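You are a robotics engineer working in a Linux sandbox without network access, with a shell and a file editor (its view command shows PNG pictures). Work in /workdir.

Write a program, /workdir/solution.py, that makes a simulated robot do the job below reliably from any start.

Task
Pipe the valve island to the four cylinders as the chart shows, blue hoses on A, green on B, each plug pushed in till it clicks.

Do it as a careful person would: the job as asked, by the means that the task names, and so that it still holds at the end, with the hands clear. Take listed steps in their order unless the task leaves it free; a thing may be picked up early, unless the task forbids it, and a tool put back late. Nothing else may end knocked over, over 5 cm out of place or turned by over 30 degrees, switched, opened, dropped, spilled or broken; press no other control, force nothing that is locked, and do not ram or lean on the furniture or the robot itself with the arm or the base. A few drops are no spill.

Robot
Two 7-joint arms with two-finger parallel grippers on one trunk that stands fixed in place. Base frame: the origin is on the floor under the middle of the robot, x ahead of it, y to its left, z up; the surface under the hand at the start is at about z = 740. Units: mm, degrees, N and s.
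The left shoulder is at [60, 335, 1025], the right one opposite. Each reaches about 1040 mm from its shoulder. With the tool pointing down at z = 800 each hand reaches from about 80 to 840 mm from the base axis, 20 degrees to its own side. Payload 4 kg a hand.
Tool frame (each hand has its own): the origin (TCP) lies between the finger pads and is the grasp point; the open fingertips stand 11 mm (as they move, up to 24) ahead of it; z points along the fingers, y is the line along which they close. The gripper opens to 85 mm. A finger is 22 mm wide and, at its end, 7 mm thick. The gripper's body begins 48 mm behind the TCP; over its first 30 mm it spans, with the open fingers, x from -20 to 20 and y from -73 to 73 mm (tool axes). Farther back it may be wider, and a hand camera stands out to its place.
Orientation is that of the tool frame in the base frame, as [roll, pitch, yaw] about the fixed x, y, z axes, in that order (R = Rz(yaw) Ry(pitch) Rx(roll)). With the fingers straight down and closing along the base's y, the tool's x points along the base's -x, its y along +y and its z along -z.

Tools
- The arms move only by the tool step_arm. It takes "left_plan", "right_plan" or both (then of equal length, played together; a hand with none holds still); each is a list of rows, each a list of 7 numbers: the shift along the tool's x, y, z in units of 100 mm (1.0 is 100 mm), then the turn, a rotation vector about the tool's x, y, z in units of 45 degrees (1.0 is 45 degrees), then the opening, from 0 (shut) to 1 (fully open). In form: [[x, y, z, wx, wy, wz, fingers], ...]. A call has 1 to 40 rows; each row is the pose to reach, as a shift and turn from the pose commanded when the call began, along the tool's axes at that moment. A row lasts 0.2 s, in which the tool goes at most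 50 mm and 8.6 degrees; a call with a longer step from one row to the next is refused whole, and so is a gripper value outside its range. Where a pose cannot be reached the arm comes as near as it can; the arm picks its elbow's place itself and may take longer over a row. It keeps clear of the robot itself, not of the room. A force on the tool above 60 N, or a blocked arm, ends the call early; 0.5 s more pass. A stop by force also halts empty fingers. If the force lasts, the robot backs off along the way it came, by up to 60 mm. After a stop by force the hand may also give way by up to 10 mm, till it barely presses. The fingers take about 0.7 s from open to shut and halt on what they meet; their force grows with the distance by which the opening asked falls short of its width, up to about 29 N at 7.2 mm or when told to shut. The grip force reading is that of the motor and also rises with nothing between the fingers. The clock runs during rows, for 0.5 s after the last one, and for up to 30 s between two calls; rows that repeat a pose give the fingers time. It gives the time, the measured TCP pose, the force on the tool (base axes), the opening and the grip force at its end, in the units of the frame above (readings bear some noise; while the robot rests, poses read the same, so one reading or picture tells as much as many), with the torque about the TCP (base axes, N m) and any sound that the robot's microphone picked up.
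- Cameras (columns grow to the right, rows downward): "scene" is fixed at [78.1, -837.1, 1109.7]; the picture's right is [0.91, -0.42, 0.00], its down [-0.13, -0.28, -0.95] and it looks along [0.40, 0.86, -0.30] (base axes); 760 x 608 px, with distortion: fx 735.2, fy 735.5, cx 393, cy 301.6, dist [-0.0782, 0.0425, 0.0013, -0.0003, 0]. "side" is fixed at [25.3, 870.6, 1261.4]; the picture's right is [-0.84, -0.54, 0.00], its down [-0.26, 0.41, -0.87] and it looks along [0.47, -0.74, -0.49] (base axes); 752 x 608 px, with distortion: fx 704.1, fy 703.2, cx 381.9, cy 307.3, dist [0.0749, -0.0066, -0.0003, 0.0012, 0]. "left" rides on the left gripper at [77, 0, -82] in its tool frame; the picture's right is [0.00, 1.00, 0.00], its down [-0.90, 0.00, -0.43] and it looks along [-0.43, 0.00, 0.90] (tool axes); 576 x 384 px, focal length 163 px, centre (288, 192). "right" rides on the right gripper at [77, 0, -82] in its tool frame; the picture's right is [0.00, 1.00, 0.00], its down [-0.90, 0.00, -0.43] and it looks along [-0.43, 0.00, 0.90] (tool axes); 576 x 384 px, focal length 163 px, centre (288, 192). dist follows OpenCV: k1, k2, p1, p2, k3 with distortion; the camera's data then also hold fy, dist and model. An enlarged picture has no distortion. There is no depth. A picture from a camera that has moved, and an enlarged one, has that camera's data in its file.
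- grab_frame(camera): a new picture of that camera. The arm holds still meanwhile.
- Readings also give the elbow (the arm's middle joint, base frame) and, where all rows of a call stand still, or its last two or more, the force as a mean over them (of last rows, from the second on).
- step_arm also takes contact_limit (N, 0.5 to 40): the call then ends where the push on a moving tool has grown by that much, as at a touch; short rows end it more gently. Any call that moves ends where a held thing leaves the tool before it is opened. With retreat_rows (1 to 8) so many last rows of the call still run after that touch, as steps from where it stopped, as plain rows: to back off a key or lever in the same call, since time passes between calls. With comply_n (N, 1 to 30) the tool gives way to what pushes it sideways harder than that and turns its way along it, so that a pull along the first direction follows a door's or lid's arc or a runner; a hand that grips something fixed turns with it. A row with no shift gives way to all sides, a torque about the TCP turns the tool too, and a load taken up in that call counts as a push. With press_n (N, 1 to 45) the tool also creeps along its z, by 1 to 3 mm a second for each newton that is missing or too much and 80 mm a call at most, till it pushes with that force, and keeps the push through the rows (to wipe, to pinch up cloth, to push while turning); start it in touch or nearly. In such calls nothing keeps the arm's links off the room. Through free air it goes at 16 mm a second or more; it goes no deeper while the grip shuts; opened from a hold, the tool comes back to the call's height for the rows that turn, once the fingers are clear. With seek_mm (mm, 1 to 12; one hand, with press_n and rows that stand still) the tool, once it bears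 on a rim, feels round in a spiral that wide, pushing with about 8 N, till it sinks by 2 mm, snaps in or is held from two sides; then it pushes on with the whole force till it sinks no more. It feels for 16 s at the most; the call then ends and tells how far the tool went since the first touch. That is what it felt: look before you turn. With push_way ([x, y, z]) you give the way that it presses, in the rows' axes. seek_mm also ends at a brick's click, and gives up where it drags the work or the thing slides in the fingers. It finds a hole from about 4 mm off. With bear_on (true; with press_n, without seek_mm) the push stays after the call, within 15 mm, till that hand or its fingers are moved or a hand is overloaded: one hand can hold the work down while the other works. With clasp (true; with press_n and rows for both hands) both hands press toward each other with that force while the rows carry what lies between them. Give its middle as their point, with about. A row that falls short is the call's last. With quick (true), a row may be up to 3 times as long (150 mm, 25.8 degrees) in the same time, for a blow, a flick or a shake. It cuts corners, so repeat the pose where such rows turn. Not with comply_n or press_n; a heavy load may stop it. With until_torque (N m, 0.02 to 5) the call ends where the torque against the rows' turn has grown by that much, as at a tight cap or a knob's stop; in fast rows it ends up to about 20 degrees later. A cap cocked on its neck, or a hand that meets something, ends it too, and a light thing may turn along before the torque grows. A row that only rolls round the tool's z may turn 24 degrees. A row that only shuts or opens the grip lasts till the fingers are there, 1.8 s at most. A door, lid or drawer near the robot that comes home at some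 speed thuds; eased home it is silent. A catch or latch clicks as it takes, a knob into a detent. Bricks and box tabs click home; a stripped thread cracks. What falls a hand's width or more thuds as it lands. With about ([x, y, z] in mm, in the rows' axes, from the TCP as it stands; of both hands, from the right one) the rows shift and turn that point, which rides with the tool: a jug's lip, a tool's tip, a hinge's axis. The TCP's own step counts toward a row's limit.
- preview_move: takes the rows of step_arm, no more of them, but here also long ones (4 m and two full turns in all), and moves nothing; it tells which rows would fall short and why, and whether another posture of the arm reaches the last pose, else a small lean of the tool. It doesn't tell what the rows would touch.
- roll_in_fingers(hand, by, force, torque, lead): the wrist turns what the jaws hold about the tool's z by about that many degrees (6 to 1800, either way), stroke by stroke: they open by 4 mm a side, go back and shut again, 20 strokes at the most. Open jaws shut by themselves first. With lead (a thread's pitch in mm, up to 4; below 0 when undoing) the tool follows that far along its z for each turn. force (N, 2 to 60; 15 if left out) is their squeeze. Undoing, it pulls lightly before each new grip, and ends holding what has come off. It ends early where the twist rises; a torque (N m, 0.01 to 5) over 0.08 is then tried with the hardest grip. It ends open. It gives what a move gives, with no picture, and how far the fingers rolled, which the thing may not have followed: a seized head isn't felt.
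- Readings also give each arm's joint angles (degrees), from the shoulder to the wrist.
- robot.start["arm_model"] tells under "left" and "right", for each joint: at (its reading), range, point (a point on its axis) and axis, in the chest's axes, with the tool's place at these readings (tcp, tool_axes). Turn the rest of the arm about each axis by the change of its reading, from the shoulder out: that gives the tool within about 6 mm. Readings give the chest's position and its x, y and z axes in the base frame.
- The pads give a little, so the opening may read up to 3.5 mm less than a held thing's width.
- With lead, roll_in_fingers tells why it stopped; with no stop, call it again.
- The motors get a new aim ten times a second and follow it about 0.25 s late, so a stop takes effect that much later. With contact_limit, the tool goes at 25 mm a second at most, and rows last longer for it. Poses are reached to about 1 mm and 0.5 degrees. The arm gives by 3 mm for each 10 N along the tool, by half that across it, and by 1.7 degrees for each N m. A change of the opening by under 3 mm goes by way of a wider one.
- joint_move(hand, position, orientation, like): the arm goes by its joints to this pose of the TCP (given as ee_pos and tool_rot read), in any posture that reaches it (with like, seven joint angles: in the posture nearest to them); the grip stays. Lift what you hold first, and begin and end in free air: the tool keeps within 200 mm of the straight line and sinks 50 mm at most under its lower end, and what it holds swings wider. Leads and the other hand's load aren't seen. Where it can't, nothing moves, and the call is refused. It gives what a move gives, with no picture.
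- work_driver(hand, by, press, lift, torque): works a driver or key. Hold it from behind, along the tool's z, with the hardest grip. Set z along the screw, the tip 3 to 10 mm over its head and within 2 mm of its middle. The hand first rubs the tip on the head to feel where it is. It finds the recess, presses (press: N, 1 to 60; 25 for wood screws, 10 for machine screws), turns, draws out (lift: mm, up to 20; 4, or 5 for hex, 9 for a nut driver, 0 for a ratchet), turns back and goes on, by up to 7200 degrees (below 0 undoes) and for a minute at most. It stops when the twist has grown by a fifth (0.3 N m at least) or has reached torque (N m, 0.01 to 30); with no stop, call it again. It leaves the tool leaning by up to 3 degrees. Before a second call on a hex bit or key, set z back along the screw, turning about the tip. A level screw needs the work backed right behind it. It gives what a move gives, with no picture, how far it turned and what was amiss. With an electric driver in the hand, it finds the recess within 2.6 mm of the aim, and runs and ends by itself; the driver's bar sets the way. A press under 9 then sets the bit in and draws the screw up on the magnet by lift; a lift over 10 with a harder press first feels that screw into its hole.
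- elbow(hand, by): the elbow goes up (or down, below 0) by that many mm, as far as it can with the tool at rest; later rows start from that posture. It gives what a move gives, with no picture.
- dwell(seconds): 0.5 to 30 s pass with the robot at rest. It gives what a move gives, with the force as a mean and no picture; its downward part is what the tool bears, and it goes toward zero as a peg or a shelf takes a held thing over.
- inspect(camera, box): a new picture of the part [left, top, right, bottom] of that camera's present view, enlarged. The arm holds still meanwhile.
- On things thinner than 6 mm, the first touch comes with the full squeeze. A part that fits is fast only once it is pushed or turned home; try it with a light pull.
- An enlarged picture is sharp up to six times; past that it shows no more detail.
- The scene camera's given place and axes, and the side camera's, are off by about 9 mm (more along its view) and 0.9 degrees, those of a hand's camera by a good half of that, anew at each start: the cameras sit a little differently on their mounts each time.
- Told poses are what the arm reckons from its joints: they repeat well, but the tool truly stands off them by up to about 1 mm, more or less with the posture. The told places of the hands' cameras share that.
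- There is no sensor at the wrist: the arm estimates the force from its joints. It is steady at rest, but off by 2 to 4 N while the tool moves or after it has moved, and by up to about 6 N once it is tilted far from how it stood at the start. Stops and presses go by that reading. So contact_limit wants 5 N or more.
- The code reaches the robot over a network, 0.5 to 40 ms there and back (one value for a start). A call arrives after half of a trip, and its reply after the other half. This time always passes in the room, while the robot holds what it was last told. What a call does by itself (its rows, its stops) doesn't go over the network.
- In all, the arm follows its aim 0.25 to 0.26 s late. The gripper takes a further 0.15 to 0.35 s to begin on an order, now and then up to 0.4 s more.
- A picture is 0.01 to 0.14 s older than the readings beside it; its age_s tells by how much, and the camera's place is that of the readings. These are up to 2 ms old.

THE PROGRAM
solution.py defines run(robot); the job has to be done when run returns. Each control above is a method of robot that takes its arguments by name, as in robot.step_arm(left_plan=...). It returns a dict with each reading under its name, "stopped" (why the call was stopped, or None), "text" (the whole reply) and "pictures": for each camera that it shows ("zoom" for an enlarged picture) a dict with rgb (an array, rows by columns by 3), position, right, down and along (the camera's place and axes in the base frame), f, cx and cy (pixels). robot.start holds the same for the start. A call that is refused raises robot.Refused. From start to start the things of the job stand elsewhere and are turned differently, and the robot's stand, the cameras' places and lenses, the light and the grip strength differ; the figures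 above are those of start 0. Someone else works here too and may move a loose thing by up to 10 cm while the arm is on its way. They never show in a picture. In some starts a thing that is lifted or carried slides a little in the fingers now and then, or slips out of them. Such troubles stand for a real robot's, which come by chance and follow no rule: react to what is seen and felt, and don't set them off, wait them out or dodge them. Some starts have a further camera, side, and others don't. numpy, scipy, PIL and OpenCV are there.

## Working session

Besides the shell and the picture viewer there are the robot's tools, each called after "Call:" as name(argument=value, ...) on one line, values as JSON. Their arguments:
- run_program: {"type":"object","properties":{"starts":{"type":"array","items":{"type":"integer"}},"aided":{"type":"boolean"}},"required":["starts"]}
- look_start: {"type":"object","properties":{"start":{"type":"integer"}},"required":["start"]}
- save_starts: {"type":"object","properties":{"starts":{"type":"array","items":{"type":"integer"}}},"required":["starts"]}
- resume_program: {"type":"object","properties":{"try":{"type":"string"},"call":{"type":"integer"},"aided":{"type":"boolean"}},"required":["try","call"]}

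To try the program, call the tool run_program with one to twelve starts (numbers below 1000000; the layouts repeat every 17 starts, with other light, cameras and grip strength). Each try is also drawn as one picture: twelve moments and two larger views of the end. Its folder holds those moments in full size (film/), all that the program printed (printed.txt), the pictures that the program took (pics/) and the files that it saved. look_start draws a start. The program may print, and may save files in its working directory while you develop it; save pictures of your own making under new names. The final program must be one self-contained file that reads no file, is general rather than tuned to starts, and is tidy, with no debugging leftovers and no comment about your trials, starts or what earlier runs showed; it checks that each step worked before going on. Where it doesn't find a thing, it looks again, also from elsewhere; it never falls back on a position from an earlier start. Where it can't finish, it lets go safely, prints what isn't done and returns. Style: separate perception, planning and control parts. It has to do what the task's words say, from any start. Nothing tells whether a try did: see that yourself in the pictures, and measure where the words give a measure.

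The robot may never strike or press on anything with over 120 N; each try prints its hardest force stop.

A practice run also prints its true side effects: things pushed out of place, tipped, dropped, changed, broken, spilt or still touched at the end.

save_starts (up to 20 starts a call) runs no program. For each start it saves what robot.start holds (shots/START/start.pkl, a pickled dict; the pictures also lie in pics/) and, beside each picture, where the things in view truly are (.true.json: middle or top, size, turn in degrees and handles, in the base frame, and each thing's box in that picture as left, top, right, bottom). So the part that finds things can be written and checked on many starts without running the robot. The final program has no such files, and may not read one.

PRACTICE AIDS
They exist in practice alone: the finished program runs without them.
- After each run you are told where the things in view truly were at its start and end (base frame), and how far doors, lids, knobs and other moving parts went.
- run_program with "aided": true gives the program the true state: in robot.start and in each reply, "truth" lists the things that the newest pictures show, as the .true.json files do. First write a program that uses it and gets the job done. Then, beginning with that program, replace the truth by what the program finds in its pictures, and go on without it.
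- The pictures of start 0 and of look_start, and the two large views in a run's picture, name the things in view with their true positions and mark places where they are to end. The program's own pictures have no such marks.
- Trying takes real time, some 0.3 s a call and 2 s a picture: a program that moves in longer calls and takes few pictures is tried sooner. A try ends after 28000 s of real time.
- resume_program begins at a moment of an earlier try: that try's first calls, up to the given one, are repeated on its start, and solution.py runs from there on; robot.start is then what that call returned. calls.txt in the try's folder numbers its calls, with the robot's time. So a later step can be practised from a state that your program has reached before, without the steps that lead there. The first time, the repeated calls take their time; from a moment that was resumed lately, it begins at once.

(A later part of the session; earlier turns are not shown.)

```bash
cd /workdir && ls && cat build.sh && wc -l src/* dev/* && cat src/a_head.py src/b_view.py
```

```text
__pycache__
build.sh
dev
lib.py
mont.py
off.py
pics
runs
shots
solution.py
src
start0
t1.py
t2.py
t3.py
t4.py
tmp
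xlib.py
#!/bin/bash
# build.sh final | dev [extra files]
cd /workdir
if [ "$1" = final ]; then cat src/*.py > solution.py; else shift; cat src/*.py "$@" dev/log.py > solution.py; fi
cat src/*.py > lib.py; python3 -m py_compile solution.py
  135 src/a_head.py
  161 src/b_view.py
   63 src/c_chart.py
  233 src/d_hose.py
   96 src/f_arm.py
   37 dev/log.py
   42 dev/survey.py
  767 total
"""Pipe a valve island to four cylinders, as the chart behind them shows.

The program finds the row of ports and calibrates each hand camera on it, reads
the chart against the cylinders' labels, and then fits one hose after another:
look, grip a plug, line it up with its port, push it home, tug it, let go.

Units are mm, degrees and N. Parts: geometry, perception, planning, control, job.
"""
import itertools
from dataclasses import dataclass, field, replace

import cv2
import numpy as np
from scipy import ndimage
from scipy.optimize import least_squares
from scipy.spatial import cKDTree
from scipy.spatial.transform import Rotation

# =============================================================================
# Geometry: the sizes of the parts, frames and poses
# =============================================================================

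TABLE_Z = 740.0
UP = np.array([0.0, 0.0, 1.0])
SIDES = {"left": 1, "right": -1}
COLOURS = ("blue", "green")                 # of the hoses on ports A and B

# Ports are numbered from left to right: two cylinders, four valves, two cylinders,
# each with A before B. The offsets are measured from the island's middle.
PORT_OFFSETS = np.array([290, 260, 203, 173, 105, 75, 45, 15,
                         -15, -45, -75, -105, -173, -203, -260, -290], float)
VALVE_PORTS = (4, 6, 8, 10)                 # port A of valves 1 to 4
CYLINDER_PORTS = (0, 2, 12, 14)             # port A of each cylinder
PORT_HEIGHT = 46.0
RING_RADII = (3.9, 7.3)
CYLINDER_HEIGHT = 60.0

# A plug is a hexagonal body with a brass stem ahead and a ferrule behind.
# Its frame sits in the middle of the body, with x toward the stem.
BODY_HALF = 12.0
BODY_RADIUS = 7.5
BODY_FLAT = 6.5
STEM_RADIUS = 3.0
TIP = 26.0
TAIL = 19.0
TUBE_RADIUS = 3.0
TUBE_LENGTH = 335.0

FINGER_REACH = 23.8                         # from the TCP to the nearly shut fingertips
FULL_OPENING = 85.0
FINGERS_DOWN = np.diag([-1.0, 1.0, -1.0])


def unit(vector):
    return vector / np.linalg.norm(vector, axis=-1, keepdims=True)


def distance(a, b):
    return float(np.linalg.norm(np.subtract(a, b)))


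def wrap(angle):
    return (angle + 180.0) % 360.0 - 180.0


def ramp(value, low, high):
    return np.clip((value - low) / (high - low), 0.0, 1.0)


def grid(xs, ys, zs):
    """All points with these coordinates; axes of length one are dropped."""
    return np.squeeze(np.stack(np.meshgrid(xs, ys, zs, indexing="ij"), axis=-1)).astype(float)


def level(heading):
    """The level unit vector with this heading."""
    angle = np.radians(heading)
    return np.stack([np.cos(angle), np.sin(angle), np.zeros_like(angle)], axis=-1)


def heading_of(vector):
    return float(np.degrees(np.arctan2(vector[1], vector[0])))


def attitude(heading, pitch=0.0, roll=0.0):
    """Axes whose x has this heading and rises by pitch, rolled about that x."""
    return Rotation.from_euler("ZYX", [heading, -pitch, roll], degrees=True).as_matrix()


def from_rotvec(vector):
    return Rotation.from_rotvec(vector, degrees=True).as_matrix()


def to_rotvec(matrix):
    return Rotation.from_matrix(matrix).as_rotvec(degrees=True)


@dataclass(eq=False)
class Frame:
    """A place and three axes (the matrix's columns) in the base frame."""
    origin: np.ndarray
    axes: np.ndarray

    def world(self, local):
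        return self.origin + np.asarray(local, float) @ self.axes.T

    def local(self, world):
        return (np.asarray(world, float) - self.origin) @ self.axes

    def shifted(self, shift):
        return Frame(self.origin + shift, self.axes)

    @property
    def heading(self):
        return heading_of(self.axes[:, 0])


def tool_pose(point, heading, pitch=0.0, roll=0.0, spot=(0.0, 0.0, 0.0)):
    """The fingers-down pose that puts the tool's spot at point, camera behind."""
    axes = attitude(heading, pitch, roll) @ FINGERS_DOWN
    return Frame(np.asarray(point, float) - axes @ np.asarray(spot, float), axes)


class Panel(Frame):
    """The row of ports. Its frame lies on the table under the middle of the
    island's face, with x into the face and y to the left."""

    @property
    def mouths(self):
        return self.world(grid(0.0, PORT_OFFSETS, PORT_HEIGHT))

    def mouth(self, port):
        return Frame(self.mouths[port], self.axes)


# =============================================================================
# Perception
# =============================================================================

class View:
    """A hand camera's picture, its pose and its maps of the colours that matter."""

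    def __init__(self, picture, mount):
        self.rgb = np.asarray(picture["rgb"])
        self.focal = float(picture["f"])
        self.centre = np.array([picture["cx"], picture["cy"]], float) - 0.5
        axes = np.column_stack([picture[key] for key in ("right", "down", "along")])
        self.told = Frame(np.array(picture["position"], float),
                          Rotation.from_matrix(axes).as_matrix())
        self.camera = mounted(self.told, mount)
        self.tints = tint_maps(self.rgb)

    def project(self, points):
        local = self.camera.local(points)
        return self.centre + self.focal * local[..., :2] / np.maximum(local[..., 2:], 1.0)

    def rays(self, pixels):
        flat = (np.asarray(pixels, float) - self.centre) / self.focal
        return unit(np.concatenate([flat, np.ones_like(flat[..., :1])], -1)) @ self.camera.axes.T

    def at_height(self, pixels, z):
        rays = self.rays(pixels)
        return self.camera.origin + rays * (z - self.camera.origin[2]) / np.minimum(rays[..., 2:], -0.02)

    def shows(self, points, margin=0.0):
        pixels = self.project(points)
        size = np.array(self.rgb.shape[1::-1])
        return np.all((pixels >= margin) & (pixels <= size - 1 - margin), axis=-1)

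    def tint_at(self, name, points):
        return sample(self.tints[name], self.project(points))


def mounted(told, mount):
    """A camera's true frame, from its told one and the error of its mount."""
    return Frame(told.world(mount[3:]), told.axes @ from_rotvec(mount[:3]))


def sample(image, pixels):
    return ndimage.map_coordinates(image, [pixels[..., 1], pixels[..., 0]], order=1)


def tint_maps(rgb):
    """How strongly each pixel is blue, green or brass, once the cast is taken out."""
    image = cv2.GaussianBlur(rgb.astype(np.float32), (0, 0), 0.7)
    grey = image.mean(axis=2)
    usable = (grey > 35) & (image.max(axis=2) < 235)
    if usable.sum() > 1000:
        cast = np.median(image[usable] / grey[usable][:, None], axis=0)
        burnt = ramp(image.min(axis=2), 200.0, 240.0)[..., None]
        image = image / (cast + (1.0 - cast) * burnt)
    red, green, blue = np.moveaxis(image, 2, 0)
    scale = image.max(axis=2) + 25.0
    cool = np.maximum(np.maximum(green, blue) - red, 0.0)
    bluish = ramp((blue - green) / (cool + 5.0), -0.15, 0.1)
    return {"blue": cool / scale * bluish,
            "green": cool / scale * (1.0 - bluish),
            "brass": np.maximum(np.minimum(red, 1.25 * green) - blue, 0.0) / scale,
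            "grey": grey}


# ---- The panel and the cameras' mounts ---------------------------------------

def brass_spots(view):
    """The pixels at the middles of the brass patches."""
    mask = cv2.dilate((view.tints["brass"] > 0.13).astype(np.uint8), np.ones((3, 3)))
    _, _, stats, centres = cv2.connectedComponentsWithStats(mask)
    largest = 1 + np.argsort(-stats[1:, 4])[:70]
    return centres[largest[stats[largest, 4] >= 20]]


def find_panel(view, table_z):
    """The panel, roughly, from a view of most of the row of brass rings, or None."""
    spots = view.at_height(brass_spots(view), table_z + PORT_HEIGHT)
    if len(spots) < 10:
        return None
    tree = cKDTree(spots)
    spans = PORT_OFFSETS[:, None] - PORT_OFFSETS
    best, best_score = None, 9.5
    for left, right in itertools.permutations(spots, 2):
        span = distance(left, right)
        if span < 200.0 or left[1] - right[1] < 0.7 * span:
            continue
        for i, j in np.argwhere(np.abs(spans / span - 1.0) < 0.1):
            ports = left + np.outer(PORT_OFFSETS - PORT_OFFSETS[i], left - right) / spans[i, j]
            score = np.sum(1.0 - ramp(tree.query(ports)[0], 2.0, 7.0))
            if score > best_score:
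                best, best_score = ports, score
    if best is None:
        return None
    return Panel(best.mean(axis=0) - PORT_HEIGHT * UP, attitude(heading_of(best[0] - best[-1]) - 90.0))


def sight_rings(view, panel):
    """(view, port, pixel) for the rings in a view, with the panel known to 2 cm."""
    spots = brass_spots(view)
    if len(spots) < 3:
        return []
    ticks = np.arange(-24.0, 25.0, 2.0)
    shifts = grid(ticks, ticks[3:-3], ticks).reshape(-1, 3) @ panel.axes.T
    mouths = panel.mouths + shifts[:, None]
    misses = cKDTree(spots).query(view.project(mouths))[0] * view.camera.local(mouths)[..., 2] / view.focal
    scores = (1.0 - ramp(np.abs(misses), 0.0, 5.0)).sum(axis=1) - 0.02 * np.linalg.norm(shifts, axis=1)
    aligned = Panel(panel.origin + shifts[np.argmax(scores)], panel.axes)
    rings = {port: find_ring(view, aligned, port, 5.0) for port in range(len(PORT_OFFSETS))}
    return [(view, port, view.project(ring)) for port, ring in rings.items() if ring is not None]


def find_ring(view, panel, port, reach, likeness=0.8):
    """Where a port's brass ring lies on the face, within reach of its place, or None."""
    step, border = 0.25, 9.0
    mouth = panel.mouth(port)
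    if not view.shows(mouth.world(grid(0, [-8, 8], [-8, 8]))).all():
        return None
    ticks = np.arange(-border, border + step / 2, step)
    radius = np.hypot(*np.meshgrid(ticks, ticks))
    ring = ((radius > RING_RADII[0]) & (radius < RING_RADII[1])).astype(np.float32)
    ticks = np.arange(-border - reach, border + reach + step / 2, step)
    patch = ramp(view.tint_at("brass", mouth.world(grid(0, ticks, ticks))), 0.03, 0.3)
    match = cv2.matchTemplate(patch.astype(np.float32), cv2.GaussianBlur(ring, (0, 0), 1.5),
                              cv2.TM_CCOEFF_NORMED)
    i, j = np.unravel_index(np.argmax(match), match.shape)
    if match[i, j] < likeness or min(i, j) == 0 or max(i, j) == len(match) - 1:
        return None
    peak = np.array([i + peak_offset(match[i - 1:i + 2, j]), j + peak_offset(match[i, j - 1:j + 2])])
    return mouth.world([0.0, *(peak * step - reach)])


def peak_offset(three):
    before, at, after = three
    return 0.5 * (after - before) / np.maximum(2.0 * at - before - after, 1e-9)


def adjust(panel, mount, sightings, table_z):
    """Fit the panel and a camera's mount to sightings of the rings.

    Gives both, and the miss in mm that nine sightings in ten stay under.
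    """
    def placed(x):
        return Panel(x[:3], attitude(x[3]))

    def misses(x):
        mouths, turn = placed(x).mouths, from_rotvec(x[4:7])
        found = []
        for view, port, pixel in sightings:
            local = (view.told.local(mouths[port]) - x[7:]) @ turn
            found.append((local[:2] / local[2] - (pixel - view.centre) / view.focal) * 180.0)
        return np.concatenate(found)

    def residuals(x):
        return np.r_[misses(x) / 0.4, (x[2] - table_z) / 0.3, x[4:7] / 0.4, x[7:] / [4.0, 4.0, 8.0]]

    x = least_squares(residuals, np.r_[panel.origin, panel.heading, mount], loss="soft_l1", f_scale=2.0).x
    return placed(x), x[4:], float(np.percentile(np.abs(misses(x)), 90))
```

```bash
cd /workdir && cat src/c_chart.py src/d_hose.py
```

```text
# ---- The chart and the labels -------------------------------------------------

def chart_lines(view, colour):
    """The ends (left, right) of the chart's four lines of a colour, from the top, or None."""
    count, labels = cv2.connectedComponents((view.tints[colour] > 0.22).astype(np.uint8))
    lines = []
    for label in np.flatnonzero(np.bincount(labels.ravel(), minlength=count) > 100)[1:]:
        pixels = np.argwhere(labels == label)[:, ::-1].astype(float)
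        middle = pixels.mean(axis=0)
        spread, ways = np.linalg.eigh(np.cov(pixels.T))
        if spread[1] > 200.0 and spread[1] > 80.0 * spread[0]:
            ends = middle + np.outer([-1, 1], ways[:, 1]) * np.sqrt(3.0 * spread[1])
            lines.append(ends[np.argsort(-view.rays(ends)[:, 1])])
    lines.sort(key=lambda ends: -view.rays(ends.mean(axis=0))[2])
    return np.array(lines[:4]) if len(lines) >= 4 else None


def chart_words(view):
    """Pictures of the names that the chart's lines lead to from valves 1 to 4, or None."""
    lines = [chart_lines(view, colour) for colour in COLOURS]
    if any(found is None for found in lines):
        return None
    ends = np.mean(lines, axis=0).reshape(-1, 2)
    ideal = np.array([[end, row] for row in range(4) for end in (0, 1)], float)
    warp, _ = cv2.findHomography(ideal, ends)
    if warp is None or np.abs(cv2.perspectiveTransform(ideal[None], warp)[0] - ends).max() > 3.0:
        return None
    words = []
    for row in range(4):
        cell = np.dstack(np.meshgrid(np.linspace(1.15, 1.82, 150), row + np.linspace(-0.36, 0.36, 60)))
        patch = sample(view.tints["grey"], cv2.perspectiveTransform(cell, warp))
        ink = 1.0 - patch / (cv2.morphologyEx(patch, cv2.MORPH_CLOSE, np.ones((21, 21))) + 1.0)
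        _, _, stats, _ = cv2.connectedComponentsWithStats((ink > 0.5 * np.percentile(ink, 98)).astype(np.uint8))
        letters = np.array([(x, y, x + w, y + h) for x, y, w, h, _ in stats[1:] if 15 < h < 52 and x > 0])
        if len(letters) == 0:
            return None
        (left, top), (right, bottom) = letters[:, :2].min(axis=0), letters[:, 2:].max(axis=0)
        words.append(np.pad(ink[top:bottom, left:right], 2))
    return words


def cylinder_label(view, panel, port):
    """An upright picture, 2 pixels to the mm, of the pale letters on a cylinder's top."""
    middle = PORT_OFFSETS[port:port + 2].mean()
    top = grid(np.arange(28.0, -2.0, -0.5), middle + np.arange(30.0, -30.0, -0.5), CYLINDER_HEIGHT)
    return cv2.GaussianBlur(view.tint_at("grey", panel.world(top)), (0, 0), 0.9)


def word_likeness(word, label):
    sizes = itertools.product(range(64, 106, 2), range(16, 40, 2))
    return max(cv2.matchTemplate(label, cv2.resize(word, size, interpolation=cv2.INTER_AREA),
                                 cv2.TM_CCOEFF_NORMED).max() for size in sizes)


def match_words(words, labels):
    """For each valve the number of its cylinder, or None if the names do not match clearly."""
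    likeness = np.array([[word_likeness(word, label) for label in labels] for word in words])
    orders = sorted(((likeness[range(4), order].sum(), order)
                     for order in itertools.permutations(range(4))), reverse=True)
    (best, order), (second, _) = orders[:2]
    return order if best > 2.6 and best - second > 0.2 else None


# ---- Plugs ---------------------------------------------------------------------

@dataclass(eq=False)
class Plug(Frame):
    colour: str
    tube: np.ndarray = None                 # the hose's middle line, from this plug on
    mate: "Plug" = None                     # the loose plug on the hose's other end


def presence(view, name, points):
    """From 0 to 1: does the picture show this colour at these points?"""
    return ramp(view.tint_at(name, points), 0.1, 0.26)


def plug_likeness(view, colour, middles, headings):
    """How well level plugs with these middles and headings match the picture."""
    ahead, aside = level(headings)[:, None], level(headings + 90.0)[:, None]

    def seen(name, xs, ys):
        spots = grid(xs, ys, 0).reshape(-1, 3)
        return presence(view, name, middles[:, None] + spots[:, :1] * ahead + spots[:, 1:2] * aside).mean(axis=1)

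    body = seen(colour, np.linspace(-10, 10, 5), [-5, 0, 5])
    stem = seen("brass", [16, 19, 22, 24], 0)
    beside = 2 * seen(colour, [-10, 0, 10], [-10, 10]) + seen(colour, [-15.5, 15.5], [-6, 0, 6])
    return body * (0.55 + 0.45 * stem) - 0.1 * beside, body, stem


def find_plugs(view, z):
    """The plugs in a view, taken to lie level at this height."""
    scale = view.focal / (view.camera.origin[2] - z)
    mask = cv2.dilate((view.tints["brass"] > 0.15).astype(np.uint8), np.ones((2, 2)))
    _, _, stats, centres = cv2.connectedComponentsWithStats(mask)
    stems = view.at_height(centres[1:][stats[1:, 4] > 12.0 * scale ** 2], z)
    found = []
    for stem, colour in itertools.product(stems[:80], COLOURS):
        tries = grid(np.arange(0, 360, 10), [16, 19, 22], [-1.5, 1.5]).reshape(-1, 3)
        for _ in range(2):
            headings = tries[:, 0]
            middles = stem - tries[:, 1:2] * level(headings) + tries[:, 2:] * level(headings + 90.0)
            scores, bodies, tips = plug_likeness(view, colour, middles, headings)
            best = np.argmax(scores)
            if bodies[best] < 0.45:
                break
            tries = tries[best] + grid(np.arange(-12, 13, 3), np.arange(-4, 5), np.arange(-3, 4)).reshape(-1, 3)
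        if scores[best] > 0.56 and bodies[best] > 0.66 and tips[best] > 0.3:
            top = scores > scores[best] - 0.015
            found.append((scores[best], Plug(middles[top].mean(axis=0), attitude(headings[top].mean()), colour)))
    plugs = []
    for _, plug in sorted(found, key=lambda item: -item[0]):
        if all(distance(plug.origin, other.origin) > 10.0 and
               distance(plug.world([19, 0, 0]), other.world([19, 0, 0])) > 6.0 for other in plugs):
            plugs.append(plug)
    return plugs


def lathe(stations, corners):
    angles = np.arange(corners) * 2.0 * np.pi / corners
    return np.array([[x, r * np.cos(a), r * np.sin(a)] for x, r in stations for a in angles])


BODY_SHAPE = lathe([(-BODY_HALF, 6.7), (-11.2, BODY_RADIUS), (11.2, BODY_RADIUS), (BODY_HALF, 6.7)], 6)
STEM_SHAPE = lathe([(BODY_HALF, STEM_RADIUS), (TIP - 1.5, STEM_RADIUS), (TIP, 2.0)], 16)
TAIL_SHAPE = lathe([(-BODY_HALF, 4.7), (-TAIL, 3.7), (-TAIL - 8.0, TUBE_RADIUS)], 8)


def outline(view, plug, shape, hiders):
    """Points (in the plug's frame) on a shape's silhouette, and their normals in the picture."""
    pixels = view.project(plug.world(shape)).astype(np.float32)
    hull = cv2.convexHull(pixels, returnPoints=False).ravel()
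    loop = np.append(hull, hull[0])
    sides = np.diff(pixels[loop], axis=0)
    run = np.r_[0.0, np.cumsum(np.linalg.norm(sides, axis=1))]
    stops = (np.arange(60) + 0.5) / 60 * run[-1]
    points = np.column_stack([np.interp(stops, run, shape[loop, axis]) for axis in range(3)])
    normals = unit(sides[np.searchsorted(run, stops) - 1][:, ::-1] * [1.0, -1.0])
    spots = view.project(plug.world(points))
    normals *= np.sign(np.sum(normals * (spots - pixels.mean(axis=0)), axis=1, keepdims=True))
    hulls = [cv2.convexHull(view.project(plug.world(hider)).astype(np.float32)) for hider in hiders]
    free = [all(cv2.pointPolygonTest(other, spot.tolist(), True) < -1.5 for other in hulls) for spot in spots]
    return points[free], normals[free]


def find_edges(view, plug, reach):
    """Where the picture shows the plug's outline, within reach mm of where it should.

    Gives the points on the plug, their pixels, their normals in mm to a pixel, and
    the shares of the body's and the stem's outline that were found.
    """
    scale = view.focal / view.camera.local(plug.origin)[2]
    band = max(int(0.9 * scale), 2)
    steps = np.arange(-int(reach * scale) - band - 2, int(reach * scale) + band + 3)
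    parts, shares = [], []
    for name, shape, hiders in ((plug.colour, BODY_SHAPE, (STEM_SHAPE, TAIL_SHAPE)),
                                ("brass", STEM_SHAPE, (BODY_SHAPE,))):
        points, normals = outline(view, plug, shape, hiders)
        spots = view.project(plug.world(points))
        tint = sample(view.tints[name], spots[:, None] + steps[:, None] * normals[:, None])
        inside = 0.75 * ramp(tint, 0.06, 0.28) + 0.5 * tint
        drop = ndimage.correlate1d(inside, np.r_[np.ones(band), 0, -np.ones(band)] / band, axis=1)
        drop *= np.where(np.abs(steps) <= reach * scale, 1.0 - 0.3 * np.abs(steps) / (reach * scale), 0.0)
        rough = steps[np.argmax(drop, axis=1)]
        slope = np.maximum(-np.gradient(tint, axis=1), 0.0) ** 2 * (np.abs(steps - rough[:, None]) <= 3)
        shifts = slope @ steps / (slope.sum(axis=1) + 1e-9)
        good = drop.max(axis=1) > 0.3
        parts.append((points[good], (spots + shifts[:, None] * normals)[good], normals[good] / scale))
        shares.append(good.sum() / max(len(good), 8))
    return (*map(np.concatenate, zip(*parts)), shares)


def fit_plug(views, guess, leeway, start=None):
    """Fit a plug's pose to its outline in the views.

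    The leeway tells how far it may be from the guess, along and about its own axes.
    Gives the plug and the share of its outline that the worst view confirms.
    """
    def posed(x):
        return replace(guess, origin=guess.world(x[:3]), axes=guess.axes @ from_rotvec(x[3:]))

    def residuals(x, edges):
        plug = posed(x)
        misses = [np.sum((view.project(plug.world(points)) - pixels) * normals, axis=1)
                  for view, (points, pixels, normals, _) in zip(views, edges)]
        misses = np.concatenate(misses) / 0.35
        return np.r_[0.6 * np.sign(misses) * np.sqrt(np.log1p(misses ** 2)), x / leeway]

    x = np.zeros(6) if start is None else np.array(start, float)
    for reach in (3.5, 2.0, 1.0):
        edges = [find_edges(view, posed(x), reach) for view in views]
        x = least_squares(residuals, x, args=(edges,), method="lm", xtol=1e-3, ftol=1e-4).x
    return posed(x), min(float(np.mean(find_edges(view, posed(x), 0.45)[3])) for view in views)


# ---- Tubes ---------------------------------------------------------------------

def trace_tube(view, plug, others, table_z):
    """Follow a hose from a plug's tail by a beam search over smooth lines.

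    Gives the line that fits best, as far as it shows, and for each of the other
    plugs that a line of the hose's length reaches, that line's cost and the line.
    """
    stride, turns = 7.0, np.arange(-20.0, 21.0, 4.0)
    points, headings = plug.world([[-TAIL, 0, 0]] * 3), plug.heading + np.array([174.0, 180.0, 186.0])
    lines, costs = points[:, None], np.zeros(3)
    floor, links, free_line = table_z + TUBE_RADIUS + 1.0, {}, None
    for length in np.arange(stride, TUBE_LENGTH + 40.0, stride):
        parents = np.repeat(np.arange(len(costs)), len(turns))
        turn = np.tile(turns, len(costs))
        headings = headings[parents] + turn
        points = points[parents] + stride * level(headings)
        points[:, 2] = floor + (plug.origin[2] - floor) * (1.0 - ramp(length, 30.0, 190.0))
        spots = points[:, None] + np.array([-1.5, 0.0, 1.5])[:, None] * level(headings + 90.0)[:, None]
        seen = {colour: presence(view, colour, spots).mean(axis=1) for colour in COLOURS}
        gap = 1.0 - np.maximum(seen[plug.colour], 0.65 * np.minimum(sum(seen.values()), 1.0))
        costs = costs[parents] + 2.0 * gap + (turn / 16.0) ** 2
        order = np.argsort(costs)
        cells = np.floor(np.column_stack([points[:, :2] / 2.0, headings % 360 / 8.0])) @ [1e6, 1e2, 1.0]
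        keep = order[np.sort(np.unique(cells[order], return_index=True)[1])][:500]
        points, headings, costs = points[keep], headings[keep], costs[keep]
        lines = np.concatenate([lines[parents[keep]], points[:, None]], axis=1)
        if length < TUBE_LENGTH:
            free_line = lines[0]
        for other in others if length > TUBE_LENGTH - 50.0 else ():
            total = (costs + (np.linalg.norm((points - other.world([-TAIL, 0, 0]))[:, :2], axis=1) / 4.0) ** 2
                     + (wrap(headings - other.heading) / 20.0) ** 2 + ((length - TUBE_LENGTH) / 12.0) ** 2)
            if total.min() < links.get(other, (60.0,))[0]:
                links[other] = (float(total.min()), lines[np.argmin(total)])
    lost = np.flatnonzero(ndimage.uniform_filter1d(presence(view, plug.colour, free_line), 7) < 0.2)
    return free_line[:max(lost[0] - 2, 2)] if len(lost) else free_line, links


def pair_up(plugs, links):
    """The cheapest way to pair plugs by their traced links: its cost and the pairs."""
    if not plugs:
        return 0.0, []
    first, rest = plugs[0], plugs[1:]
    cost, pairs = pair_up(rest, links)
    best = (cost + 20.0, pairs)
    for other in rest:
        if other in links[first]:
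            cost, pairs = pair_up([plug for plug in rest if plug is not other], links)
            if cost + links[first][other][0] < best[0]:
                best = (cost + links[first][other][0], pairs + [(first, other)])
    return best


class Scene:
    """The loose plugs in a view from above, with their hoses traced."""

    def __init__(self, view, panel, seated):
        self.view, self.panel = view, panel
        table_z = panel.origin[2]
        fixed = [view.at_height(view.project(seated_plug(panel, port).origin), table_z + BODY_FLAT)
                 for port in seated]
        self.plugs = [plug for plug in find_plugs(view, table_z + BODY_FLAT)
                      if not any(distance(plug.origin, spot) < 12.0 and abs(wrap(plug.heading - panel.heading)) < 50.0
                                 for spot in fixed)]
        self.links = {}
        for plug in self.plugs:
            others = [other for other in self.coloured(plug.colour) if other is not plug]
            plug.tube, self.links[plug] = trace_tube(view, plug, others, table_z)
        for colour in COLOURS:
            for one, other in pair_up(self.coloured(colour), self.links)[1]:
                one.mate, other.mate = other, one
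                one.tube = self.links[one][other][1]
                other.tube = one.tube[::-1]

    def coloured(self, colour):
        return [plug for plug in self.plugs if plug.colour == colour]

    def free_ends(self, port, before):
        """(cost, plug) for the plugs that may end the hose in this port, likeliest first.

        A plug that lies as it did before the hose was moved is hardly its end.
        """
        start = seated_plug(self.panel, port)
        plugs = self.coloured(start.colour)
        _, links = trace_tube(self.view, start, plugs, self.panel.origin[2])
        ranked = []
        for plug, (cost, line) in links.items():
            cost += pair_up([other for other in plugs if other is not plug], self.links)[0]
            cost -= pair_up(plugs, self.links)[0]
            if any(distance(plug.origin, old.origin) < 3.0 and abs(wrap(plug.heading - old.heading)) < 7.0
                   for old in before.coloured(plug.colour)):
                cost += 8.0
            ranked.append((cost, replace(plug, tube=line[::-1], mate=None)))
        return sorted(ranked, key=lambda item: item[0])


def seated_plug(panel, port):
    return Plug(panel.mouth(port).world([-BODY_HALF, 0, 0]), panel.axes, COLOURS[port % 2])
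```

```bash
cd /workdir && cat src/f_arm.py dev/log.py dev/survey.py off.py t4.py xlib.py; ls runs
```

```text
# =============================================================================
# Control
# =============================================================================

class Arm:
    """One arm with its gripper and camera, and the panel as this arm reckons it."""

    # Elbow out and wrist turned over: the hand can then face to either side.
    POSTURE = (-65, 35, -100, 85, -146, -101, -30)

    def __init__(self, robot, name):
        self.robot, self.name, self.side = robot, name, SIDES[name]
        self.reply = robot.start
        self.opening = self.width
        self.sounds = []
        self.mount = np.zeros(6)
        self.panel = None
        self.table_z = TABLE_Z
        self.lens = View(robot.grab_frame(camera=name)["pictures"][name], self.mount)
        self.lens.camera = Frame(self.pose.local(self.lens.told.origin), self.pose.axes.T @ self.lens.told.axes)

    # ---- Readings ----

    def reading(self, key):
        return np.array(self.reply[f"{self.name}_{key}"], float)

    @property
    def pose(self):
        axes = Rotation.from_euler("xyz", self.reading("tool_rot"), degrees=True).as_matrix()
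        return Frame(self.reading("ee_pos"), axes)

    @property
    def width(self):
        return float(self.reading("grip_width"))

    def look(self, point, zoom):
        """A picture round a point, enlarged so many times."""
        full = np.array(self.lens.rgb.shape[1::-1])
        size = np.round(full / zoom)
        corner = np.clip(np.round(self.lens.project(self.pose.local(point)) - size / 2), 0, full - size)
        reply = self.robot.inspect(camera=self.name, box=[int(v) for v in (*corner, *(corner + size))])
        return View(reply["pictures"]["zoom"], self.mount)

    # ---- Moves ----

    def note(self, reply):
        self.reply = reply
        if reply.get("heard"):
            self.sounds.append(str(reply["heard"]))
        return not reply["stopped"]

    def rows(self, start, poses):
        grip = float(np.clip(self.opening / FULL_OPENING, 0.0, 1.0))
        return [[*(start.local(pose.origin) / 100.0).tolist(),
                 *(to_rotvec(start.axes.T @ pose.axes) / 45.0).tolist(), grip] for pose in poses]

    def move(self, *waypoints, opening=None, speed=220.0, rest=0, **options):
        """Go through the waypoints and rest for so many rows. False if stopped early."""
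        if opening is not None:
            self.opening = opening
        poses = interpolate([self.pose, *waypoints], 0.2 * speed) + [waypoints[-1]] * rest
        while poses:
            start = self.pose
            poses = interpolate([start, poses[0]], 48.0) + poses[1:]
            part = list(itertools.takewhile(lambda pose: turn_between(start, pose) < 170.0, poses[:40]))
            plan = {f"{self.name}_plan": self.rows(start, part)}
            if not self.note(self.robot.step_arm(**plan, **options)):
                return False
            poses = poses[len(part):]
        return True

    def take_posture(self, pose, joints):
        """Swing to a pose in the posture nearest to these joint angles."""
        angles = Rotation.from_matrix(pose.axes).as_euler("xyz", degrees=True)
        try:
            return self.note(self.robot.joint_move(hand=self.name, position=pose.origin.tolist(),
                                                   orientation=angles.tolist(), like=[float(j) for j in joints]))
        except self.robot.Refused:
            return False


def turn_between(a, b):
    return float(np.linalg.norm(to_rotvec(a.axes.T @ b.axes)))


def interpolate(waypoints, stride):
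    """Poses along the waypoints, each within one row's reach of the one before."""
    poses = []
    for a, b in zip(waypoints, waypoints[1:]):
        turn = to_rotvec(a.axes.T @ b.axes)
        count = int(max(distance(a.origin, b.origin) / stride, np.linalg.norm(turn) / 8.3)) + 1
        poses += [Frame(a.origin + (b.origin - a.origin) * share, a.axes @ from_rotvec(turn * share))
                  for share in np.arange(1, count + 1) / count]
    return poses



# ---------------- dev wrapper ----------------
import time as _time, pickle as _pickle, traceback as _tb
np.set_printoptions(precision=1,suppress=True,linewidth=220)
_LOG=[None,0,0]
def log(*a):
    if _LOG[0] is None: _LOG[0]=open('log.txt','w')
    _LOG[0].write(' '.join(('%.2f'%x if isinstance(x,(float,np.floating)) else str(x)) for x in a)+'\n'); _LOG[0].flush()
class Spy:
    def __init__(s,r): s.r=r; s.start=r.start; s.Refused=r.Refused; s.n=0; s.t0=_time.time(); _LOG[0]=None
    def __getattr__(s,k):
        f=getattr(s.r,k)
        def g(**kw):
            s.n+=1; _LOG[1]=s.n
            try: r=f(**kw)
            except s.r.Refused as e:
                log('  #%d %s REFUSED %s'%(s.n,k,e)); raise
            s.last=r
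            h=kw.get('hand') or ('left' if 'left_plan' in kw else 'right' if 'right_plan' in kw else None)
            if k=='preview_move': log('  #%d preview'%s.n,r['text'][:200])
            elif h: log('  #%d %s %s t%.0f/%.0f'%(s.n,k[:5],h[0],r['t'],_time.time()-s.t0),np.array(r[h+'_ee_pos']),np.round(r[h+'_tool_rot']).astype(int),'F',np.array(r[h+'_ft_force']),'g',r[h+'_grip_width'],'j',np.round(r[h+'_joint angles']).astype(int),r.get('heard') or '',(r['stopped'] or '')[:110])
            return r
        return g
_look=Arm.look
def _spy_look(self,point,zoom):
    v=_look(self,point,zoom); r=self.robot.last; pic=dict(r['pictures']['zoom'])
    pic['rgb']=cv2.imencode('.jpg',pic['rgb'][:,:,::-1],[cv2.IMWRITE_JPEG_QUALITY,97,cv2.IMWRITE_JPEG_SAMPLING_FACTOR,cv2.IMWRITE_JPEG_SAMPLING_FACTOR_444])[1].tobytes()
    import sys
    who=sys._getframe(1).f_code.co_name; v.n=self.robot.n
    _pickle.dump(dict(n=v.n,pic=pic,mount=self.mount,who=who,arm=self.name,point=np.array(point),pose=(self.pose.origin,self.pose.axes),width=self.width,table=self.table_z,panel=self.panel and (self.panel.origin,self.panel.axes),truth=r.get('truth')),open('views.pkl','ab'))
    log('  #%d look %s'%(v.n,who))
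    return v
Arm.look=_spy_look
_run=run
def run(robot):
    try: _run(Spy(robot))
    except Exception: log(_tb.format_exc()); print('DEV CRASH',_tb.format_exc()[-300:])
def run(robot):
    arms=[Arm(robot,n) for n in SIDES]
    park=lambda a:tool_pose([380,a.side*400,1120],0)
    for a in arms: a.take_posture(park(a),a.POSTURE)
    for a in arms:
        s=a.side
        for x,y in ((400,0),(400,-120),(400,120),(480,0)):
            if s<0: break
            a.move(tool_pose([x,y,1030],0,32),opening=85,rest=1)
            v=a.look([x+170,y,786],1.6); panel=find_panel(v,740.)
            if panel: break
        log('panel',panel.origin,panel.heading)
        sight=[]
        def add(v,reach):
            nonlocal panel
            n=0
            for p in range(16):
                q=find_ring(v,panel,p,reach)
                if q is not None: sight.append((v,p,v.project(q))); n+=1
            panel,a.mount,miss=adjust(panel,a.mount,sight,740.); a.panel=panel
            log('adj',n,panel.origin,panel.heading,panel.cylinders,a.mount,miss)
        if s>0:
            a.move(tool_pose(panel.world([-10,0,270]),panel.heading,40),rest=1); a.look(panel.world([170,0,110]),1.6)
        for x,y,z,ty,hd,pt in ((-80,120,130,120,0,30),(-45,60,95,60,0,0),(-60,70,95,140,45,10),(-60,290,95,200,-45,10)):
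            a.move(tool_pose(panel.world([x,s*y,z]),panel.heading+s*hd,pt),rest=1); add(a.look(panel.world([0,s*ty,46]),2.2),14)
        a.move(tool_pose(panel.world([-10,s*231,160]),panel.heading,10),rest=1); add(a.look(panel.world([5,s*231,55]),3),10)
        E=[]
        for p in range(16):
            e=[]
            for v,q,px in sight:
                if q==p:
                    v.camera=mounted(v.told,a.mount); e.append(panel.local(v.at_height(px,panel.origin[2]+46))[:2]-[0,panel.offsets[p]])
            if len(e)>1: E.append(np.abs(np.median(e,0)).max())
        log('ports',np.array(E))
        cam=a.lens.camera.origin
        a.move(tool_pose(panel.world([-130,s*250,480]),panel.heading,-10,spot=cam),opening=24,rest=1); a.look(panel.world([-130,s*250,0]),2.4)
        T=robot.last['truth']; T=T['things'] if isinstance(T,dict) else T
        for t in sorted([t for t in T if 'plug' in t['name'] and abs(t['centre'][1]-panel.origin[1])<180],key=lambda t:-t['centre'][0])[:3:2]:
            c=np.array(t['centre']); hd=t['yaw']-90*s
            a.move(tool_pose(c+[0,0,200],hd,spot=cam),rest=1); a.look(c,4)
            a.move(tool_pose(c+[0,0,115],hd),rest=1); a.look(c,6)
        if s>0: a.move(park(a))
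import pickle,glob,sys,time
from lib import *
import lib
np.set_printoptions(precision=1,suppress=True,linewidth=220)
def records(d):
    f=open(d+'/views.pkl','rb'); out=[]
    while True:
        try: out.append(pickle.load(f))
        except EOFError: return out
def view(r,mount=None):
    pic=dict(r['pic']); pic['rgb']=cv2.imdecode(np.frombuffer(pic['rgb'],np.uint8),1)[:,:,::-1]
    v=View(pic,r['mount'] if mount is None else mount); v.r=r; v.panel=Panel(*r['panel'][:2]) if r['panel'] else None; v.pose=Frame(*r['pose']); return v
def tile(ims,cols,out='tmp/a.png',w=None):
    if w: ims=[cv2.resize(i,(w,int(i.shape[0]*w/i.shape[1])),interpolation=cv2.INTER_AREA) for i in ims]
    H=max(i.shape[0] for i in ims);W=max(i.shape[1] for i in ims)
    ims=[np.pad(i if i.ndim==3 else np.dstack([i]*3),((0,H-i.shape[0]),(0,W-i.shape[1]),(0,0))) for i in ims]
    ims+=[ims[0]*0]*(-len(ims)%cols)
    cv2.imwrite(out,np.vstack([np.hstack(ims[i:i+cols]) for i in range(0,len(ims),cols)])[:,:,::-1])
def txt(im,s,p=(4,16)):
    im=np.ascontiguousarray(im); cv2.putText(im,str(s),tuple(int(x) for x in p),0,0.55,(255,0,0),1,cv2.LINE_AA); return im
def draw_scene(v,sc,k=1):
    im=cv2.resize(v.rgb,None,fx=k,fy=k); P=lambda x:np.round((v.project(x)+.5)*k-.5).astype(np.int32)
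    for i,p in enumerate(sc.plugs):
        cv2.polylines(im,[P(p.world([[-12,8,0],[12,8,0],[26,0,0],[12,-8,0],[-12,-8,0]]))],True,(255,0,0),1)
        if p.tube is not None: cv2.polylines(im,[P(p.tube)],False,[(255,255,0),(255,0,255),(255,255,255),(0,0,0),(255,128,0)][i%5] if p.mate else (255,0,0),1)
    return im
def draw_fit(v,p,half=30,size=240):
    im=v.rgb.copy()
    for sh,h in ((lib.BODY_SHAPE,(lib.STEM_SHAPE,lib.TAIL_SHAPE)),(lib.STEM_SHAPE,(lib.BODY_SHAPE,))):
        for q in v.project(p.world(outline(v,p,sh,h)[0])): cv2.circle(im,tuple(int(round(x)) for x in q),0 if v.focal/v.camera.local(p.origin)[2]<6 else 1,(255,0,0),-1)
    c=v.project(p.world([5,0,0])); r=int(half*v.focal/v.camera.local(p.origin)[2])
    return cv2.resize(cv2.getRectSubPix(im,(2*r,2*r),tuple(float(x) for x in np.clip(c,0,[575,383]))),(size,size),interpolation=cv2.INTER_AREA)
from off import *
ims=[];E=[]
for d in sorted(glob.glob('runs/007*')):
    R=records(d)
    if len(R)<10: continue
    for k in (-15,-5):
        v=view(R[k]); t=time.time(); sc=Scene(v,v.panel,[])
        prs=[(p,p.mate) for p in sc.plugs if p.mate and p.mate in sc.links[p] and p.origin[1]<p.mate.origin[1]]
        alt=[round(c[0]) for p in sc.plugs for o,c in sc.links[p].items() if o is not p.mate and c[0]<25]
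        out=[]
        for j in (1,3):
            a,b=view(R[k+j]),view(R[k+j+1]); c=R[k+j]['point']
            ps=find_plugs(a,746.5)
            p=min(ps,key=lambda p:distance(p.origin,c)) if ps else None
            if p is None or distance(p.origin,c)>10: out.append('MISS'); ims.append(cv2.resize(a.rgb[72:312,168:408],(200,200))); continue
            f,q=fit_plug([a,b],p,np.array([4,4,4,8,8,8.])); out.append((f.world([3.5,0,0])-c).round(1).tolist()+[round(np.degrees(np.arcsin(f.axes[2,0]))),round(q,2)])
            if q<0.8: ims+=[draw_fit(a,f,size=200),draw_fit(b,f,size=200)]
        print(d[14:],len(sc.plugs),[(round(sc.links[a][b][0]),round(7*(len(a.tube)-1)+distance(a.tube[-1,:2],b.origin[:2])+distance(a.tube[0,:2],a.origin[:2])-38)) for a,b in prs],alt,out)
if ims: tile(ims,8)
import numpy as np, pickle, time, cv2
from scipy.spatial.transform import Rotation as Rot
np.set_printoptions(precision=2,suppress=True,linewidth=200)
def down(head,pitch=0.,roll=0.):
    return Rot.from_euler('z',head,degrees=True)*Rot.from_euler('y',-pitch,degrees=True)*Rot.from_euler('x',roll,degrees=True)*Rot.from_euler('xyz',[180,0,180],degrees=True)
class A:
    def __init__(s,robot,h):
        s.r=robot;s.h=h;s.st=robot.start;s.sync();s.g=s.st[h+'_grip_width']/85.2 if s.st[h+'_finger_force']<5 else 0
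        s.g=min(s.g,1)
    def meas(s): return np.array(s.st[s.h+'_ee_pos']),Rot.from_euler('xyz',s.st[s.h+'_tool_rot'],degrees=True)
    def sync(s): s.p,s.R=s.meas()
    def move(s,p=None,R=None,g=None,step=40,hold=0,**kw):
        p=s.p if p is None else np.array(p,float);R=s.R if R is None else R
        if g is not None:s.g=g
        d=s.R.inv().apply(p-s.p); w=(s.R.inv()*R).as_rotvec(degrees=True)
        n=int(max(np.linalg.norm(d)/step,np.linalg.norm(w)/8))+1
        rows=[list(d*(i+1)/n/100)+list(w*(i+1)/n/45)+[s.g] for i in range(n)]
        rows+=[rows[-1]]*hold
        t=time.time()
        s.st=s.r.step_arm(**{s.h+'_plan':rows},**kw); s.p,s.R=p,R
        s.rep(time.time()-t)
        if s.st['stopped'] or 'press_n' in kw: s.sync()
    def rep(s,dt=0):
        mp,mR=s.meas();h=s.h
        extra={k:v for k,v in s.st.items() if not k.startswith(('left','right','chest')) and k not in('text','t','pictures','truth') and v is not None}
        print('%s t%.1f(%.1fs)'%(h[0],s.st['t'],dt),mp,'e',mp-s.p,(mR*s.R.inv()).as_rotvec(degrees=True),'F',s.st[h+'_ft_force'],'g',s.st[h+'_grip_width'],s.st[h+'_finger_force'],'j',np.round(s.st[h+'_joint angles']).astype(int),extra)
    def look(s,pt,z):
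        p,R=s.meas(); q=R.inv().apply(np.array(pt)-p)-[77.5,0,-81.7]
        al=np.array([-.4305,0,.9026]);dn=np.array([-.9026,0,-.4305])
        u=288+163.1*q[1]/(q@al);v=192+163.1*(q@dn)/(q@al);w,h=576/z,384/z
        l=int(np.clip(u-w/2,0,576-w));t=int(np.clip(v-h/2,0,384-h))
        return s.r.inspect(camera=s.h,box=[l,t,int(l+w),int(t+h)])
002_start0
003_start0
004_start0
005_start2
005_start6
005_start7
006_start6
007_start1
007_start10
007_start11
007_start12
007_start16
007_start2
007_start3
007_start5
007_start6
007_start7
007_start8
007_start9
```

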